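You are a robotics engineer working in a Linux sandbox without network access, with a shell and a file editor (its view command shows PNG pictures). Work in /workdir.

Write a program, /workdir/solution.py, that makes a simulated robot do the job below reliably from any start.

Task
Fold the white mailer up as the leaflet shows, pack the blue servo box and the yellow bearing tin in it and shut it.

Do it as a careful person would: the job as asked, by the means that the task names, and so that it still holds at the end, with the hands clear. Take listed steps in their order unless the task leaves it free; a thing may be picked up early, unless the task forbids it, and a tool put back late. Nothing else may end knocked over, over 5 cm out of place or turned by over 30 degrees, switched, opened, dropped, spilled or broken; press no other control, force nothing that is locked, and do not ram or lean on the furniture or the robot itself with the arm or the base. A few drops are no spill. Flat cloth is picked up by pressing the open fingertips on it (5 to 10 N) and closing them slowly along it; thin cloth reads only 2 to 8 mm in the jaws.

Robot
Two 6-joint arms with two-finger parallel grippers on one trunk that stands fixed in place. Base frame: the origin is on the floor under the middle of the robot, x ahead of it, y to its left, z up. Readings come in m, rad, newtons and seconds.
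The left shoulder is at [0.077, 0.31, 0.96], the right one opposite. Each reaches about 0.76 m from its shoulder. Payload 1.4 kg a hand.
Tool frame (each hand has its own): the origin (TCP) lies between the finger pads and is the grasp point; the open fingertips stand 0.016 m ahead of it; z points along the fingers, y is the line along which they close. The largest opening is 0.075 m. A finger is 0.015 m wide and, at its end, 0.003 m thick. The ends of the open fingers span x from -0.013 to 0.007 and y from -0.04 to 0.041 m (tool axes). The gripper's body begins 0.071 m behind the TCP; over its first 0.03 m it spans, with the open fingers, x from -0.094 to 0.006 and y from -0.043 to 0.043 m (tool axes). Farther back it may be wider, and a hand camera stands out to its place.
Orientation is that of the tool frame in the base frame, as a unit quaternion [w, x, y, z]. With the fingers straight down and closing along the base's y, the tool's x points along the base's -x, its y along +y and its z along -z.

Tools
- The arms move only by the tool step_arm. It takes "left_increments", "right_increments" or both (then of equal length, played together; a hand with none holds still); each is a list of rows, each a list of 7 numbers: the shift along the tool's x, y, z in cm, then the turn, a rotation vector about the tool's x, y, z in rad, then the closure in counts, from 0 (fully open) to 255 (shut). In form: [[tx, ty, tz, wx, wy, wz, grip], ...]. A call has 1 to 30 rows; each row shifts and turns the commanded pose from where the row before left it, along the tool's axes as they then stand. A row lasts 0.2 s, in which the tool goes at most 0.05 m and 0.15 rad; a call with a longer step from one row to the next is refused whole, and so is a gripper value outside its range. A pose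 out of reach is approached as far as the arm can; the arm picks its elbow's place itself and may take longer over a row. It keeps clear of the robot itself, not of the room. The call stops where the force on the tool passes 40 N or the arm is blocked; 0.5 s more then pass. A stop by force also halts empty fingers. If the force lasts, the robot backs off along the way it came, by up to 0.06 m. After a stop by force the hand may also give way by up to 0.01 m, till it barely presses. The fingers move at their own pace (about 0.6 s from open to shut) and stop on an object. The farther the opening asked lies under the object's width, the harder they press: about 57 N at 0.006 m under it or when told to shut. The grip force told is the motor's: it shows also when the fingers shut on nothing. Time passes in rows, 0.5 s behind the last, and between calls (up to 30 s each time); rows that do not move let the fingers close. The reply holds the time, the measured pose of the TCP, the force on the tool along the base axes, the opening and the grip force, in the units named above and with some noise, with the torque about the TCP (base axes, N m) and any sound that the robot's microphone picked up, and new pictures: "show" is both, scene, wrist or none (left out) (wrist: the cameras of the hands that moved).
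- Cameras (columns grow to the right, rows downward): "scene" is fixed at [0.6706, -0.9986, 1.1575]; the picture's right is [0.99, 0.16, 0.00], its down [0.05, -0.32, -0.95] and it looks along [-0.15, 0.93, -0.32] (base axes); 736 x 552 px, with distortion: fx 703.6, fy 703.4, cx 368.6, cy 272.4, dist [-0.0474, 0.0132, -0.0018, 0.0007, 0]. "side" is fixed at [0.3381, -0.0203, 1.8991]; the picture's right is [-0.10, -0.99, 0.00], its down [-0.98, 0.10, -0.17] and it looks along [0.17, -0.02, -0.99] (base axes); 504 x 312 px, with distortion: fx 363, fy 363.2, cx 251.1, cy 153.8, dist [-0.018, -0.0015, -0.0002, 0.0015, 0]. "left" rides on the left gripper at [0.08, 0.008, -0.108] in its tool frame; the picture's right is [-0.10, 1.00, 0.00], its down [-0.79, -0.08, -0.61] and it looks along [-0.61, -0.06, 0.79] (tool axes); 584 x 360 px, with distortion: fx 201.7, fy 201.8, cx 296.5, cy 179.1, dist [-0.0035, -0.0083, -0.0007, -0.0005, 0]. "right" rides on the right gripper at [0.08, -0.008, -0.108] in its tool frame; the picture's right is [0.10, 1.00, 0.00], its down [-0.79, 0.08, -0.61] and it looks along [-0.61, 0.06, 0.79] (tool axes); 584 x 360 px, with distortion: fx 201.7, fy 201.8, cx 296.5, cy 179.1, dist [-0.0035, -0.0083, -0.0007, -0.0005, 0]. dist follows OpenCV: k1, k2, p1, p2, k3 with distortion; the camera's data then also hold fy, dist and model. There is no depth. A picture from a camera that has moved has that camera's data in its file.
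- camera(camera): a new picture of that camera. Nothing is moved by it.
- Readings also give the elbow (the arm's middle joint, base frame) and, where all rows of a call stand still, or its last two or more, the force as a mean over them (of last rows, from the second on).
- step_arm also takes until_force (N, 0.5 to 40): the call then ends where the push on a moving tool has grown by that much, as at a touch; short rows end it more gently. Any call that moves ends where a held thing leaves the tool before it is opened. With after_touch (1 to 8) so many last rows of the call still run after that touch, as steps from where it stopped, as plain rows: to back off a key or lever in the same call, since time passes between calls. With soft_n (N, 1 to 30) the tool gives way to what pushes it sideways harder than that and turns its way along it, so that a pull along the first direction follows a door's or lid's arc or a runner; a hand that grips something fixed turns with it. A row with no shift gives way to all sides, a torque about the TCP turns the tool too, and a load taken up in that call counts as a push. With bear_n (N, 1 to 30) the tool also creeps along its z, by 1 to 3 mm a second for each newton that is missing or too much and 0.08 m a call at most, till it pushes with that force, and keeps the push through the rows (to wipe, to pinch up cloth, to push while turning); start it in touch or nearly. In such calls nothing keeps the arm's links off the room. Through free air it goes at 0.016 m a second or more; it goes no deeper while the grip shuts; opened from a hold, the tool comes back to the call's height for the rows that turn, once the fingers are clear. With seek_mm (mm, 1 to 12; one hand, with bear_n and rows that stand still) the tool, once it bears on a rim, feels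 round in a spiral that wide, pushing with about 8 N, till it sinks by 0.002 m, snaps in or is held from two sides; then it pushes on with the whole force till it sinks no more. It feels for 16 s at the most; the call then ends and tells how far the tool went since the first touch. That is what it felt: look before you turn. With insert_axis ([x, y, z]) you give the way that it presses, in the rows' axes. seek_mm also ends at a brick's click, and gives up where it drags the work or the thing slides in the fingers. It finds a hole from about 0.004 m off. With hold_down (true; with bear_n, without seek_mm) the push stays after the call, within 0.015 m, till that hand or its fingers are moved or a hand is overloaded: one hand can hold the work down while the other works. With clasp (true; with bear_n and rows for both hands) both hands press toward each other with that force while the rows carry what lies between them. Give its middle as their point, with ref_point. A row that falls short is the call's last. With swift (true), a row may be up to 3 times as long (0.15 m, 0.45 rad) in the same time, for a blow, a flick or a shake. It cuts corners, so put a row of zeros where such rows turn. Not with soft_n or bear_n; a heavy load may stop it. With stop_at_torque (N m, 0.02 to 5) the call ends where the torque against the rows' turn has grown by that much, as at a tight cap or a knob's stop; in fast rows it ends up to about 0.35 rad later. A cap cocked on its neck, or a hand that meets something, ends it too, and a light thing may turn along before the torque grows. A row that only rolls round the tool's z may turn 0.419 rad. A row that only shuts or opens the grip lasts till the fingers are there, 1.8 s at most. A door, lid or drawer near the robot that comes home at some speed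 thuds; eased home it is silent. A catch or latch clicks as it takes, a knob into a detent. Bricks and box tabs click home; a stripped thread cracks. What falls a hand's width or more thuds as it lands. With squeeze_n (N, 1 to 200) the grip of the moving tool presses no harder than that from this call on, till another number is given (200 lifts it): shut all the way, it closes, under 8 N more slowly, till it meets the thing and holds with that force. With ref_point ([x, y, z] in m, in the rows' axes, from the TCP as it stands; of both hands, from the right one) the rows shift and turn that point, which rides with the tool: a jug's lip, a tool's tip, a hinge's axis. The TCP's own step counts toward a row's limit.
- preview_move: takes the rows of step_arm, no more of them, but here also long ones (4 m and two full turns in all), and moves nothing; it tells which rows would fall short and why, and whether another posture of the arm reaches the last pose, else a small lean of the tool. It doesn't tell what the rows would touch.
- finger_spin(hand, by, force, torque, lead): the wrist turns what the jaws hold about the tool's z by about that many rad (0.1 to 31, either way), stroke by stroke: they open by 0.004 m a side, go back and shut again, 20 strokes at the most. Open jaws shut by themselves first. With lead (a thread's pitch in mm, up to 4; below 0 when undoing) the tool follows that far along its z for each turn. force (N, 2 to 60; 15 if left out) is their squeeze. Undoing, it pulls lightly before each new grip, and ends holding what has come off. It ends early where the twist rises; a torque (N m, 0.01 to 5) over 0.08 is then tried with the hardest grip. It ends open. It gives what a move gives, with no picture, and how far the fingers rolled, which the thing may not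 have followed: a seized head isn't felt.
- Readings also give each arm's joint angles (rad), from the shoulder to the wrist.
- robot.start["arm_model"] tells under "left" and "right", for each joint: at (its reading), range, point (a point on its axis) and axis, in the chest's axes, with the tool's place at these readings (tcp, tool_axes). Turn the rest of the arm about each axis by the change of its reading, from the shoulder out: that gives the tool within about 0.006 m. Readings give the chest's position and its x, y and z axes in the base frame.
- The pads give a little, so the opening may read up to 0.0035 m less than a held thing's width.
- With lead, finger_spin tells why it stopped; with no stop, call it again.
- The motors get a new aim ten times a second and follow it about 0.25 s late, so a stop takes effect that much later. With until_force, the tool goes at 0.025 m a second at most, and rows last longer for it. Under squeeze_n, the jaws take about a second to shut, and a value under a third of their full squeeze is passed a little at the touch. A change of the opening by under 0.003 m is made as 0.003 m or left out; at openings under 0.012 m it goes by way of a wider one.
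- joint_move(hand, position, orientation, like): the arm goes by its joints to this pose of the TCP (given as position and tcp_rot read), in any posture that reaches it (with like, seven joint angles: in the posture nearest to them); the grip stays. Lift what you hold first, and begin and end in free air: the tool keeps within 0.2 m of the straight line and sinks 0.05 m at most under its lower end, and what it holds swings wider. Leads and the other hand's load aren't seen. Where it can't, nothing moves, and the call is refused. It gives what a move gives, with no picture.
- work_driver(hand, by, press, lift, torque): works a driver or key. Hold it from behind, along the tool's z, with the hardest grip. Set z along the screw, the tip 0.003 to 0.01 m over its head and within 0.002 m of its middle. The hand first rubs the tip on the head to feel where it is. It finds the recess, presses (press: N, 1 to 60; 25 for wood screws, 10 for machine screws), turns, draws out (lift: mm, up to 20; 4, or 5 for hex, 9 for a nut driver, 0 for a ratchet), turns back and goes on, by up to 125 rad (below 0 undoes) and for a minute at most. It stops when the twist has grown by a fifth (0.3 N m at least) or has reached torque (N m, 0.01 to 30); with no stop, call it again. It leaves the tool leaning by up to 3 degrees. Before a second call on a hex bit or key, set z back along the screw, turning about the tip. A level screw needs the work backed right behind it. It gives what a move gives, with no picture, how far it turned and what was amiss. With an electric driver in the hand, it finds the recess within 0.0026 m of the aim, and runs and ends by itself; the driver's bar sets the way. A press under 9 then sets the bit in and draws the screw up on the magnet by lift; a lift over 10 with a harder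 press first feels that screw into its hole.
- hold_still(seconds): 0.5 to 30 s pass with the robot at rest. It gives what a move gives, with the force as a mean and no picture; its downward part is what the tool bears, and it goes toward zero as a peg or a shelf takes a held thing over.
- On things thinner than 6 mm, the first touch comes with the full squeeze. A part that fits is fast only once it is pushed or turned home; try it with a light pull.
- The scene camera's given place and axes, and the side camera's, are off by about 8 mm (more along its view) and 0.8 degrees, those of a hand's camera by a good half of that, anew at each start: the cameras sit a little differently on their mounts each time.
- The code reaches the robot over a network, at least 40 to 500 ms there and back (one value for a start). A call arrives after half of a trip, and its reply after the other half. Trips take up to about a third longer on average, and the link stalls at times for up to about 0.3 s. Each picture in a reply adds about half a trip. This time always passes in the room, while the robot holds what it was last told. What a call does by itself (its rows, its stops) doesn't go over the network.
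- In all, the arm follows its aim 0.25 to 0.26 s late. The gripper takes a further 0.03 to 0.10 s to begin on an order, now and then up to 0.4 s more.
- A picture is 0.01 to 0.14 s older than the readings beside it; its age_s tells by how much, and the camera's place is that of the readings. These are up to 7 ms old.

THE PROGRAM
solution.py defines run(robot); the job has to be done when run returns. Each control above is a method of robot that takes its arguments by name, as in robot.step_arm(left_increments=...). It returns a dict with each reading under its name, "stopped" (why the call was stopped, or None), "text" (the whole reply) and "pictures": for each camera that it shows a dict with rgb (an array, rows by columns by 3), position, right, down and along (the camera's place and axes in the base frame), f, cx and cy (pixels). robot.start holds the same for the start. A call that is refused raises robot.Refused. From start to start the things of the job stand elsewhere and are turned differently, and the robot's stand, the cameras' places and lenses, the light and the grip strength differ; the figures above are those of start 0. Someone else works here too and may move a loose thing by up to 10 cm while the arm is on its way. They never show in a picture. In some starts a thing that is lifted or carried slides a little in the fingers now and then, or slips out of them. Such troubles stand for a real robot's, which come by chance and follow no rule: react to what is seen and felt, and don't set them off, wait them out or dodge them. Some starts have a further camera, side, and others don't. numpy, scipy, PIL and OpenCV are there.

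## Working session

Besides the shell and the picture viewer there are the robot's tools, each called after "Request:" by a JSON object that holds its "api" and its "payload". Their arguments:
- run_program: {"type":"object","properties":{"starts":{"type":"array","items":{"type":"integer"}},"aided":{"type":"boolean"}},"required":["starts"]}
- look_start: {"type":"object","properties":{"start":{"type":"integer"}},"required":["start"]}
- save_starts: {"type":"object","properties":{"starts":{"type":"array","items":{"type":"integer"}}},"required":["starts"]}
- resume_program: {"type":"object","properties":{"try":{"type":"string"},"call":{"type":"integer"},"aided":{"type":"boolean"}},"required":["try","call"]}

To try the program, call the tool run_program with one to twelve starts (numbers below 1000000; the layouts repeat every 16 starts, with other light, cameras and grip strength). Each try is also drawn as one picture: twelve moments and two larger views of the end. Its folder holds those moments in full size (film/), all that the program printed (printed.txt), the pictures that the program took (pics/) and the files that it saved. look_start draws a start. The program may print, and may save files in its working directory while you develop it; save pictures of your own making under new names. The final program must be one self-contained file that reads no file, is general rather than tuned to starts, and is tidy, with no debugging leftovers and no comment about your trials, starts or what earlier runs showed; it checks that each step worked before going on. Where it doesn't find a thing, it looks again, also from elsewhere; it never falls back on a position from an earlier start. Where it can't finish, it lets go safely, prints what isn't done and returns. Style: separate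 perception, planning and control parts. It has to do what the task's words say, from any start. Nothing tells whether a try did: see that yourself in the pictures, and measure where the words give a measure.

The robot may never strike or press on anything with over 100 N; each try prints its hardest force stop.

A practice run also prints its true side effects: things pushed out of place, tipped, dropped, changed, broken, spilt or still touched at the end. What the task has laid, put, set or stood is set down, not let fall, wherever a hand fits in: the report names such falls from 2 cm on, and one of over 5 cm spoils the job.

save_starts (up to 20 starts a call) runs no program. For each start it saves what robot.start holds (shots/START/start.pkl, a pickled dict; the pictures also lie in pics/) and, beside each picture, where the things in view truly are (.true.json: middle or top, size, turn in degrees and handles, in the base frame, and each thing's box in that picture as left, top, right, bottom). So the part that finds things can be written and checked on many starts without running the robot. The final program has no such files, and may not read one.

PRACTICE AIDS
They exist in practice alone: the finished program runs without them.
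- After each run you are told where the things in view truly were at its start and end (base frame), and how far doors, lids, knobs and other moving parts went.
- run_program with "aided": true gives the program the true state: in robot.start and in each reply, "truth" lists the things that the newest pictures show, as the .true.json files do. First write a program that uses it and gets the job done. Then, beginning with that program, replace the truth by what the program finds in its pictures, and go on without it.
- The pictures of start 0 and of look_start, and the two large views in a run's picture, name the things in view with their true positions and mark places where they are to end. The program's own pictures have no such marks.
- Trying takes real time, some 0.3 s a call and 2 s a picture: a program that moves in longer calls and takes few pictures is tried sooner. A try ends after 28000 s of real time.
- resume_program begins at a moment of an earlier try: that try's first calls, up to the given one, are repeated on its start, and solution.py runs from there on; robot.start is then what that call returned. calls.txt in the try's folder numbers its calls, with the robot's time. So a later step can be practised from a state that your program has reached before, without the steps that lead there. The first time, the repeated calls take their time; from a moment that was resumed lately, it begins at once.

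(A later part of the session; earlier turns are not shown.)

```bash
cd /workdir; wc -l src/*.py dev/*.py; cat src/60_control.py
```

```text
   122 src/10_geometry.py
   135 src/20_arm.py
   145 src/30_mailer.py
   203 src/40_perception.py
    97 src/42_table.py
   225 src/45_tracking.py
   168 src/50_planning.py
   565 src/55_folds.py
   183 src/60_control.py
   101 src/70_survey.py
   452 src/80_job.py
     3 dev/core.py
    77 dev/design.py
    75 dev/dry.py
    28 dev/e1.py
    31 dev/e_.py
    11 dev/ed.py
   141 dev/harness.py
     3 dev/lst.py
    14 dev/mont.py
     8 dev/pk.py
    37 dev/pv.py
     6 dev/shots.py
    14 dev/slides.py
     6 dev/t.py
     8 dev/t1.py
    19 dev/t10.py
    19 dev/t11.py
    17 dev/t2.py
    20 dev/t3.py
    15 dev/t4.py
    12 dev/t5.py
    14 dev/t6.py
    14 dev/t7.py
     6 dev/t8.py
     5 dev/t9.py
    27 dev/x.py
     6 dev/x1.py
    12 dev/x2.py
   364 dev/xlib.py
  3408 total
# ======================================================================================
# Control
# ======================================================================================

SLIPPED = r"row (\d+).*left the tool"
BARELY_SHORT = r"out of reach.*?row (\d+).*short by 0\.0(0\d*)? m and 0\.0"


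def read_pose(reply, hand):
    w, x, y, z = reply[f"{hand}_tcp_rot"]
    return pose(reply[f"{hand}_position"], Rotation.from_quat([x, y, z, w]).as_matrix())


class Hands:
    """Moves both hands in true poses, making up for the joints' errors and friction."""

    ROWS_PER_CALL = 30

    def __init__(self, robot):
        self.robot, self.reply = robot, robot.start
        self.cameras = list(robot.start["pictures"])
        self.arms, self.command, self.goal, self.aim, self.heading = {}, {}, {}, {}, {}
        for hand in HANDS:
            tool = read_pose(self.reply, hand)
            seat = inverse(tool) @ View(robot.start["pictures"][hand]).pose
            self.arms[hand] = ArmModel(hand, seat)
            self.command[hand] = tool
            self.goal[hand] = Way(tool, self.reply[f"{hand}_gripper_width"])
            self.aim[hand], self.heading[hand] = self.joints(hand), np.zeros(6)
        self.friction = {hand: JOINT_FRICTION.copy() for hand in HANDS}
        self.fixed, self.clicks = {}, 0

    def joints(self, hand):
        return backward(hand, read_pose(self.reply, hand))

    def tool(self, hand):
        """Where the hand truly is."""
        q = self.joints(hand)
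        flex = JOINT_FLEX * joint_load(hand, q, self.goal[hand].push, self.goal[hand].twist)
        return self.arms[hand].tool(q - flex, self.heading[hand])

    def lack(self, hand):
        """The way from the fingertips to their goal."""
        return apply(self.goal[hand].tool, TIP) - apply(self.tool(hand), TIP)

    def width(self, hand):
        return self.reply[f"{hand}_gripper_width"]

    def _take(self, reply):
        self.reply = reply
        self.clicks += sum(heard.count("click") for heard in re.findall(r"heard:.*", reply["text"]))

    def pause(self, seconds=0.5):
        self._take(self.robot.hold_still(seconds=seconds))

    def grips(self, hand, width, slack):
        """Whether the jaws, given time to shut, press on something about this wide."""
        if self.reply[f"{hand}_gripper_force"] < 8 or self.width(hand) > width + slack:
            self.pause(1.0)
        return abs(self.width(hand) - width) < slack and self.reply[f"{hand}_gripper_force"] > 3

    def recalibrated(self):
        """Restate the hands' goals after their models have changed."""
        for hand in HANDS:
            self.goal[hand].tool = self.arms[hand].tool(self.aim[hand], self.heading[hand])

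    def look(self, camera):
        view = View(self.robot.camera(camera=camera)["pictures"][camera])
        if camera in HANDS:
            view.pose = self.tool(camera) @ self.arms[camera].camera_in_tool()
        elif camera in self.fixed:
            view.pose = self.fixed[camera]
        view.shown = clear_of(view, [arm_parts(hand, self.tool(hand), self.width(hand)) for hand in HANDS])
        return view

    def _rows(self, hand, way):
        """The increments that take the command to one point of a way."""
        arm = self.arms[hand]
        q = arm.joints(way.tool, self.heading[hand])
        self.heading[hand] = np.clip(self.heading[hand] + (q - self.aim[hand]) / 0.002, -1, 1)
        self.aim[hand], self.goal[hand] = q, way
        lead = self.friction[hand] * self.heading[hand]
        lead += joint_load(hand, q, way.push, way.twist) * (1 / JOINT_STIFFNESS + JOINT_FLEX)
        return self._row_to(hand, q + lead)

    def _row_to(self, hand, q):
        target = forward(hand, np.clip(q, JOINT_LOW + 0.003, JOINT_HIGH - 0.003))
        step = inverse(self.command[hand]) @ target
        shift, turn = step[:3, 3], rot_log(step[:3, :3])
        part = min(1, 0.048 / (np.linalg.norm(shift) + 1e-9), 0.145 / (np.linalg.norm(turn) + 1e-9))
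        self.command[hand] = self.command[hand] @ nudge(part * np.concatenate([shift, turn]))
        closure = int(round(255 * np.clip(1 - self.goal[hand].opening / OPENING, 0, 1)))
        return [*map(float, 100 * part * shift), *map(float, part * turn), closure]

    def _send(self, rows, **options):
        self._take(self.robot.step_arm(**{f"{h}_increments": r for h, r in rows.items()}, **options))
        if self.reply["stopped"] or "out of reach" in self.reply["text"]:
            for hand in HANDS if self.reply["stopped"] else rows:
                self.command[hand] = read_pose(self.reply, hand)
                self._yield(hand)
            return False
        return True

    def _yield(self, hand):
        """Let the hand's next way begin where it is."""
        self.aim[hand], self.heading[hand] = self.joints(hand), np.zeros(6)
        self.goal[hand] = Way(self.tool(hand), self.goal[hand].opening)

    def move(self, ways, squeeze=None, carrying=False):
        """Take the hands along their ways together: {hand: a pose, a Way or a list of them}.

        They go on after a pose that was all but reached and, unless they are carrying something,
        when card slips from between the fingers.
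        """
        ways = {h: [w if isinstance(w, Way) else Way(w) for w in (v if isinstance(v, list) else [v])]
                for h, v in ways.items()}
        dense = self._fill_in(ways) if ways else {}
        for hand, way in dense.items():
            for point in way:
                wanted, point.tool = point.tool, self.arms[hand].within_reach(point.tool)
                if gap(wanted, point.tool)[1] > rad(14):
                    raise Hindered(f"the {hand} hand cannot reach its way")
        options = {"squeeze_n": squeeze} if squeeze else {}
        while left := len(next(iter(dense.values()), ())):
            checks = [k + 1 for way in dense.values() for k, point in enumerate(way) if point.slack]
            done, resting = min(left, self.ROWS_PER_CALL, *checks), dict(self.goal)
            rows = {hand: [self._rows(hand, point) for point in way[:done]] for hand, way in dense.items()}
            if not self._send(rows, **options):
                harmless = re.search(BARELY_SHORT, self.reply["text"]) or not carrying and re.search(SLIPPED, self.reply["text"])
                if not harmless:
                    raise Hindered((self.reply["stopped"] or "a pose was out of reach").split(" (the readings")[0])
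                done = int(harmless[1])
                dense = {hand: dense[hand] + dense[hand][-1:] if hand in dense else [resting[hand]] * (left + 1)
                         for hand in HANDS}
            for hand in rows:
                if np.linalg.norm(self.lack(hand)) > (self.goal[hand].slack or 0.035):
                    self._yield(hand)
                    raise Hindered(f"the {hand} hand was held back")
            dense, options = {hand: way[done:] for hand, way in dense.items()}, {}

    def settle(self, *hands):
        """Make up for what the fingertips still lack of their goals along the table."""
        self.move({hand: Way(pose(self.lack(hand) * [1, 1, 0]) @ self.goal[hand].tool, push=self.goal[hand].push, step=0.006, rest=1)
                   for hand in hands})

    def _fill_in(self, ways):
        """The ways with one point for each row."""
        dense = {hand: [self.goal[hand]] for hand in ways}
        for k in range(max(map(len, ways.values()))):
            legs = {h: (dense[h][-1], v[k] if k < len(v) else dense[h][-1]) for h, v in ways.items()}
            paths = {hand: self._path(hand, *leg) for hand, leg in legs.items()}
            count = max(self._row_count(hand, paths[hand], *leg) for hand, leg in legs.items())
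            rest = max(v[k].rest for v in ways.values() if k < len(v))
            for hand, (a, b) in legs.items():
                opening = a.opening if b.opening is None else b.opening
                dense[hand] += [Way(paths[hand](t), opening, a.push + t * (b.push - a.push),
                                    twist=a.twist + t * (b.twist - a.twist))
                                for t in [*(np.arange(1, count + 1) / count)] + [1] * rest]
                dense[hand][-1].slack = b.slack if b is not a else None
        return {hand: way[1:] for hand, way in dense.items()}

    def _path(self, hand, a, b):
        """The poses along a leg: straight where it is slow, else evenly by the joints but no lower."""
        if b.step < Way.FREE:
            return lambda t: blend(a.tool, b.tool, t)
        first, last = backward(hand, a.tool), backward(hand, b.tool)

        def between(t):
            tool, straight = forward(hand, first + t * (last - first)), blend(a.tool, b.tool, t)
            return pose(UP * max(straight[2, 3] - tool[2, 3], 0)) @ tool

        return lambda t: b.tool if t == 1 else between(t)

    @staticmethod
    def _row_count(hand, path, a, b):
        tools = [path(t) for t in np.linspace(0, 1, 5)]
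        shift, turn = 4 * np.max([gap(*pair) for pair in zip(tools, tools[1:])], 0)
        swing = np.abs(backward(hand, b.tool) - backward(hand, a.tool)).max()
        rows = max(shift / b.step, turn / min(0.125, 6 * b.step), swing / 0.125,
                   np.linalg.norm(b.push - a.push) / 6, np.linalg.norm(b.twist - a.twist) / 0.2)
        return max(1, int(np.ceil(rows - 1e-3)))
```

```bash
cd /workdir; cat src/80_job.py
```

```text
class Job:
    """The steps of the job, each checked by sight, touch or sound and tried again if it failed."""

    def __init__(self, robot):
        self.hands = Hands(robot)
        self.ways_off, self.places, self.locked = {}, {}, set()
        self.mailer = self.table = self.views = None

    def at(self, hand):
        return Layout(self.mailer, hand)

    def ready(self, hand, nearer=0):
        """The hand's resting place beside the mailer; beside where it belongs, if it lies far off."""
        place = on_table(*np.clip(self.mailer.place[:2, 3], (0.37, -0.06), (0.44, 0.06)),
                         np.clip(wrap(yaw_of(self.mailer.place) + np.pi / 2), -0.15, 0.15) - np.pi / 2)
        return ready_way(Layout(Mailer(place), hand), nearer)

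    def move(self, hand, way, squeeze=None, carrying=False):
        """Take a hand along a way, first off the mailer if it holds it."""
        off = self.ways_off.pop(hand)[1] if hand in self.ways_off else []
        self.hands.move({hand: off + way}, squeeze, carrying)

    def holding(self, hand):
        return self.ways_off[hand][0] if hand in self.ways_off else None

    def pinched(self, hand, part, width, off):
        """Make sure that the jaws have a part of the mailer this thick between them."""
        if not self.hands.grips(hand, width, 0.0015 + width / 4):
            raise Hindered(f"the {part} is not in the {hand} jaws")
        self.ways_off[hand] = (part, off)

    def grip_lid(self, hand, ways=None):
        if self.holding(hand) != "lid":
            on, off = ways or lid_hold_way(self.at(hand))
            self.move(hand, on, 200)
            self.pinched(hand, "lid", BOARD, off)

    def grip_front_wall(self, hand):
        if self.holding(hand) != "front wall":
            on, off = front_wall_hold_way(self.at(hand))
            self.move(hand, on, 45)
            self.pinched(hand, "front wall", BOARD, off)

    def grip_wing(self, hand):
        """Fold a wing against the lid and hold it there, while the other hand holds the lid."""
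        to, fold, off = wing_way(self.at(hand))
        self.move(hand, to, 12)
        self.hands.move({hand: fold, OTHER[hand]: bracing(self.hands.goal[OTHER[hand]], fold)})
        self.pinched(hand, "wing", 2 * BOARD + 0.002, off)

    def grip_both_wings(self):
        """Take hold of both folded wings at once, so that the two pushes balance."""
        self.release(*HANDS)
        ways = {hand: wing_way(self.at(hand)) for hand in HANDS}
        self.hands.move({hand: to + fold for hand, (to, fold, _) in ways.items()}, 12)
        for hand, (_, _, off) in ways.items():
            self.pinched(hand, "wing", 2 * BOARD + 0.002, off)

    def press(self, hand, kind):
        """Press the mailer to the table, unless the hand does so in this way already."""
        if self.holding(hand) != kind:
            on, off = plan_hold(self.hands.arms[hand], self.at(hand), kind)
            self.move(hand, on)
            self.ways_off[hand] = (kind, off)

    def relieve(self, hand):
        """Let a hand that holds the mailer stay where it has got to, so that it does not strain against the other."""
        lack, (kind, off) = self.hands.lack(hand) * [1, 1, 0], self.ways_off[hand]
        if np.linalg.norm(lack) > 0.008:
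            for way in off:
                way.tool = pose(-lack) @ way.tool
            self.hands.move({hand: Way(pose(-0.7 * lack) @ self.hands.goal[hand].tool, step=0.006)})

    def release(self, *hands):
        self.hands.move({hand: self.ways_off.pop(hand)[1] + [self.ready(hand)]
                         for hand in hands if hand in self.ways_off})

    def back_off(self):
        """Loosen the jaws and draw both hands back from whatever they touch."""
        for hand in sorted(HANDS, key=lambda hand: hand in self.ways_off):
            here = Way(self.hands.tool(hand), min(self.hands.width(hand) + 0.02, OPENING), rest=2)
            ways = [[here, withdrawn(here, far, step=0.015), raised(withdrawn(here, far), 30)] for far in (70, 40, 15)]
            if hand in self.ways_off:
                ways.insert(0, self.ways_off.pop(hand)[1])
            for way in ways:
                try:
                    self.move(hand, way)
                    break
                except Hindered:
                    continue

    def gather(self):
        """Bring the free hands to their places beside the mailer."""
        for _ in range(2):
            try:
                free = [hand for hand in HANDS if hand not in self.ways_off]
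                return self.hands.move({hand: [self.ready(hand).tool, self.ready(hand)] for hand in free})
            except Hindered:
                self.back_off()

    def pictures(self):
        """What the room's cameras and those of the free hands show."""
        self.views = [self.hands.look(camera) for camera in self.hands.cameras if camera not in self.ways_off]
        return self.views

    def other_pictures(self):
        """What the cameras show from one pair of other poses after another."""
        self.release(*HANDS)
        for vantage in (lambda hand: self.ready(hand, nearer=75), park_pose, lookout_pose):
            with suppress(Hindered):
                self.hands.move({hand: vantage(hand) for hand in HANDS})
                self.hands.pause()
                yield self.pictures()

    def look(self, aim=None):
        """Bring the mailer's place and angles up to date, after an action that aimed at some angles."""
        self.gather()
        locked = [crease for hand in self.locked for crease in self.at(hand).named(LOCKED) if hand in crease]
        for views in chain([self.pictures()], self.other_pictures()):
            if mailer := track(views, self.mailer, aim or {}, locked):
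                self.mailer = mailer
                return
        raise Unfinished("finding the mailer again")

    def find(self, thing, views):
        """Bring a thing's place up to date from these pictures, or else from others."""
        for views in chain([views], self.other_pictures()):
            if (place := find_thing(views, thing, self.mailer)) is not None:
                self.places[thing] = place
                return
        raise Unfinished(f"finding the {thing.name}")

    def achieve(self, goal, done, act, aim=None, tries=3, check=None):
        """Act, and look what came of it, till a goal is reached."""
        for _ in range(tries):
            if done():
                return
            try:
                act()
            except Hindered as reason:
                print(f"While {goal}: {reason}.")
                self.back_off()
            check() if check else self.look(aim)
        if not done():
            raise Unfinished(goal)

    def bend(self, crease, least, act, aim, tries=3):
        self.achieve(f"folding the {crease}", lambda: self.mailer.angles[crease] >= least, act, aim, tries)

    # ---- making room

    def shift(self, thing):
        """Take a thing out of the hands' way, to where it can be picked up for packing."""
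        def check():
            self.hands.move({hand: park_pose(hand) for hand in HANDS})
            self.find(thing, self.pictures())

        def act():
            grip, lean = self.pick(hand, thing, (PACKING_LEAN, 15, 0, 45))
            self.carry(hand, thing, grip, *shift_ways(thing, grip, goal @ grasp_for(thing, lean)))

        check()
        hand = "left" if self.places[thing][1, 3] > 0 else "right"
        goal = parking(self.hands.arms[hand], thing, self.places[thing], self.mailer, self.table)
        self.achieve(f"moving the {thing.name} aside", lambda: gap(self.places[thing], goal)[0] < 0.03, act, tries=5, check=check)

    def pick(self, hand, thing, leans):
        """Grip a thing, once a look from above has shown that it lies where it was seen."""
        for _ in range(4):
            seen = self.places[thing]
            self.move(hand, pick_way(plan_pick(self.hands.arms[hand], thing, seen, leans)[0])[:1])
            self.find(thing, [self.hands.look(hand)])
            if gap(seen, self.places[thing])[0] < 0.02:
                break
        grip, lean = plan_pick(self.hands.arms[hand], thing, self.places[thing], leans, self.hands.goal[hand].tool)
        self.move(hand, pick_way(grip), squeeze=20)
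        if not self.holds(hand, thing):
            raise Hindered(f"the {thing.name} is not in the jaws")
        return grip, lean

    def holds(self, hand, thing):
        return self.hands.grips(hand, thing.size[1] - 0.001, 0.005)

    def carry(self, hand, thing, grip, way, off):
        """Take a gripped thing along a way and let it go; if that fails, set it down where it came from."""
        try:
            self.move(hand, way, carrying=True)
        except Hindered:
            if self.holds(hand, thing):
                reached = np.argmin([gap(point.tool, self.hands.tool(hand))[0] for point in way])
                down, off = put_way(thing, grip, 15)
                self.move(hand, way[:reached][::-1] + down, carrying=True)
                self.move(hand, off)
            raise
        self.move(hand, off)

    def place_mailer(self, goal, slack):
        """Slide the mailer to where the hands can work on it."""
        def near():
            off = inverse(goal) @ self.mailer.place
            return (np.abs([*(1000 * off[:2, 3]), deg(yaw_of(off))]) < slack).all()

        def slide():
            self.release(*HANDS)
            end = goal
            if self.mailer.angles["back wall"] < 45:
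                ways, end = plan_slide(self.hands.arms, self.mailer, goal, self.table)
                self.hands.move({hand: way[:-3] for hand, way in ways.items()}, squeeze=30)
                self.hands.settle(*HANDS)
                self.hands.move({hand: way[-3:] for hand, way in ways.items()})
            else:
                hand, ways = plan_drag(self.hands.arms, self.mailer)
                self.grip_lid(hand, ways)
                on, off = lid_hold_way(Layout(Mailer(goal, self.mailer.angles), hand))
                self.hands.move({hand: Way(on[-1].tool, 0, step=0.01, rest=2)})
                self.hands.settle(hand)
                self.ways_off[hand] = ("lid", off)
                self.release(hand)
            self.mailer = Mailer(end, self.mailer.angles)

        self.achieve("sliding the mailer into reach", near, slide, tries=7)

    def keep_in_reach(self):
        self.place_mailer(work_place(self.table, 0.405), (23, 22, 6))

    # ---- folding

    def score(self, hand):
        """Bend an inner wall of the flat blank up a little, so that a finger gets under it."""
        def act():
            self.place_mailer(work_place(self.table, 0.39, 0.085, 0.28), (30, 22, 8))
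            self.move(hand, plan_score(self.hands.arms[hand], self.at(hand)), 8)

        self.achieve(f"bending up the {hand} inner wall", lambda: self.at(hand).angle("inner wall") >= 16, act,
                     {f"{hand} inner wall": 23}, tries=6)

    def tip(self, wall):
        """Bend a wall's crease a little, so that a finger gets under the wall."""
        def act():
            grip, up, off = plan_tipping(self.hands.arms["left"], self.at("left"), wall)
            self.press("right", wall)
            self.move("left", grip + up, 30)
            self.release("right")
            self.move("left", off)

        self.bend(wall, 15, act, {wall: 22, "tilt": 22 * (wall == "back wall")})

    def raise_walls(self):
        def lift_lid():
            self.press("right", "beside the lid's swing")
            self.move("left", lid_lift_way(self.at("left")))

        def back_wall():
            if self.mailer.place[0, 3] < 0.345:
                self.place_mailer(work_place(self.table, 0.36), (14, 45, 12))
            self.press("right", "on the side flap")
            self.move("left", back_wall_way(self.at("left")))
            self.release("right")

        def front_wall():
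            self.place_mailer(work_place(self.table, 0.41), (16, 13, 5))
            self.press("right", "behind the front wall's swing")
            self.move("left", plan_front_wall(self.hands.arms["left"], self.at("left")))

        self.bend("back wall", 45, lift_lid, {"back wall": 54, "tilt": 0, "left lid wing": 20})
        self.bend("back wall", 76, back_wall, {"back wall": 84, "tilt": 0, "left back ear": -15, "right back ear": -15})
        self.bend("front wall", 72, front_wall, {"front wall": 80, "left front ear": -15, "right front ear": -15})

    def fold_ears(self, hand, least=70):
        def act():
            self.steady(OTHER[hand])
            at, radius = self.at(hand), next(radii)
            for ear in open_ears():
                self.move(hand, ear_way(at, ear, radius))

        def open_ears():
            return [ear for ear in ("back ear", "front ear") if self.at(hand).angle(ear) < least]

        radii = iter((39, 34, 42, 30))
        self.achieve(f"folding the {hand} ears", lambda: not open_ears(), act,
                     self.at(hand).named({"front ear": 81, "back ear": 83}), tries=4)

    def stands(self, hand):
        """Whether a side wall is rolled over and stays so."""
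        return self.at(hand).angle("outer wall") > 76 and inner_wall_slope(self.at(hand)) > 245

    def steady(self, hand):
        """Hold the mailer down with one hand while the other works."""
        self.keep_in_reach()
        self.release(OTHER[hand])
        if self.holding(hand) != "behind the front wall's swing":
            self.press(hand, "on the floor")

    def raise_side(self, hand):
        """Bend the creases of an outer wall so that it stays half up, where the ears cannot jam it."""
        def lift():
            self.steady(OTHER[hand])
            self.move(hand, side_lift_way(self.at(hand)), 12)

        def crease():
            self.achieve(f"lifting the {hand} side flap", lambda: inner_wall_slope(self.at(hand)) > 48, lift, lifted)
            self.steady(OTHER[hand])
            grip, bending, off = ridge_crease_way(self.at(hand))
            self.move(hand, grip, 22)
            self.move(hand, bending + off, 50)

        def stand_up():
            self.steady(OTHER[hand])
            self.move(hand, side_stand_way(self.at(hand)), 12)

        named = self.at(hand).named
        lifted = named({"outer wall": 32})
        if self.at(hand).angle("wall top") < 20:
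            self.bend(f"{hand} outer wall", 20, lift, lifted)
        self.bend(f"{hand} wall top", 40, crease, named({"outer wall": 10, "wall top": 49}), tries=5)
        self.bend(f"{hand} outer wall", 35, stand_up, named({"outer wall": 45}))

    def lock_side(self, hand):
        """Roll an inner wall over the ears and work it down till both its tabs have clicked."""
        def roll():
            self.keep_in_reach()
            at = self.at(hand)
            if self.locked:
                self.steady(OTHER[hand])
            else:
                self.grip_front_wall(OTHER[hand])
                self.move(hand, upright_way(at) + [self.ready(hand)])
            if self.stands(hand):
                self.move(hand, side_straddle_way(at), 10)
            else:
                self.hands.clicks = 0
                self.move(hand, side_raise_way(at) + side_roll_way(at), 10)
            squeezing, tipping = side_lock_way(at)
            self.ways_off[hand] = ("side wall", side_leave_way(at))
            for _ in range(6):
                home = self.hands.clicks >= 2
                self.hands.move({hand: squeezing}, 35)
                if not self.hands.grips(hand, 3 * BOARD + 0.001, 0.004):
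                    raise Hindered("the double wall is not in the jaws")
                self.release(OTHER[hand])
                self.hands.move({hand: tipping})
                if home:
                    self.locked.add(hand)
                    self.mailer = self.mailer.folded(angles)
                    break
            self.release(hand)

        angles = self.at(hand).named(LOCKED)
        self.achieve(f"locking the {hand} side wall", lambda: hand in self.locked, roll, angles, tries=4)

    def pack(self, thing):
        def check():
            self.look()
            self.find(thing, self.views)

        def act():
            self.keep_in_reach()
            self.release(*HANDS)
            hand = "left" if self.places[thing][1, 3] > self.mailer.place[1, 3] else "right"
            taken = [footprint(other, self.places[other], self.mailer) for other in THINGS if other is not thing]
            grip, _ = self.pick(hand, thing, (PACKING_LEAN, 20))
            self.carry(hand, thing, grip, *pack_ways(self.mailer, hand, thing, grip, free_slot(thing, np.vstack(taken))))

        self.achieve(f"packing the {thing.name}", lambda: lies_inside(thing, self.places[thing], self.mailer), act,
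                     tries=5, check=check)

    def fold_wings(self):
        """Fold both wings against the lid; the left hand goes on holding its wing and the lid."""
        def flat():
            return [hand for hand in HANDS if self.at(hand).angle("lid wing") < 85]

        def act():
            self.keep_in_reach()
            if flat():
                holder = flat()[0]
                self.grip_lid(holder)
                self.grip_wing(OTHER[holder])
                self.grip_wing(holder)
            else:
                self.grip_both_wings()
            for hand in HANDS:
                self.relieve(hand)
            self.release("right")

        self.achieve("folding the lid's wings", lambda: not flat() and self.holding("left") == "wing", act,
                     {"left lid wing": 172, "right lid wing": 103}, tries=4)

    def tuck_in(self):
        """Fold the tuck flap right in and swing the lid down till the flap is inside the front wall."""
        at = self.at("right")
        self.move("right", tuck_way(at), 10)
        for press in (7, 9, 11):
            if self.hands.lack("right")[2] < -0.008:
                self.move("right", [wedge(at, 0, 113, press, rest=2)])
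        if self.hands.lack("right")[2] < -0.016:
            raise Hindered("the tuck flap does not fold in")
        self.move("right", [wedge(at, 0, 113, 3, rest=1)])
        self.release("left")
        self.press("left", "on the rim")
        self.move("right", swing_way(at))
        self.release("left")
        self.move("right", shut_way(at))

    def shut(self):
        """Crease the tuck flap, fold the wings and lead all three into the box with the lid."""
        def crease_tuck():
            self.keep_in_reach()
            self.grip_lid("left")
            self.move("right", tuck_crease_way(self.at("right")), 200)

        def close():
            if self.mailer.angles["lid"] > 25:
                raise Unfinished("reopening")
            self.bend("tuck flap", 25, crease_tuck, {"tuck flap": 36})
            self.fold_wings()
            self.tuck_in()

        self.bend("lid", 85, close, {"lid": 90, "tuck flap": 88, "left lid wing": 103}, tries=5)

    def steps(self):
        def calibrate_on_blank():
            place, views = survey(self.hands)
            self.mailer, self.table = Mailer(place), Table(views, place)

        def start():
            self.achieve("finding the flat mailer", lambda: self.mailer, calibrate_on_blank, check=self.hands.pause)

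        def prepare():
            for thing in THINGS:
                self.shift(thing)
            self.look()
            self.place_mailer(work_place(self.table, 0.39, 0.085, 0.28), (20, 10, 4))

        def score():
            self.score("right")
            self.score("left")

        def tip():
            self.tip("front wall")
            self.place_mailer(work_place(self.table, 0.39, behind=0.28), (20, 20, 6))
            self.tip("back wall")

        def pack():
            for thing in THINGS:
                self.pack(thing)

        return [("survey", start), ("prepare", prepare), ("score", score), ("tip", tip), ("walls", self.raise_walls),
                ("ears", lambda: [self.fold_ears(hand) for hand in HANDS]),
                ("sides", lambda: [self.raise_side(hand) for hand in ("right", "left")]),
                ("left", lambda: self.lock_side("left")), ("right", lambda: self.lock_side("right")), ("pack", pack), ("shut", self.shut)]
```

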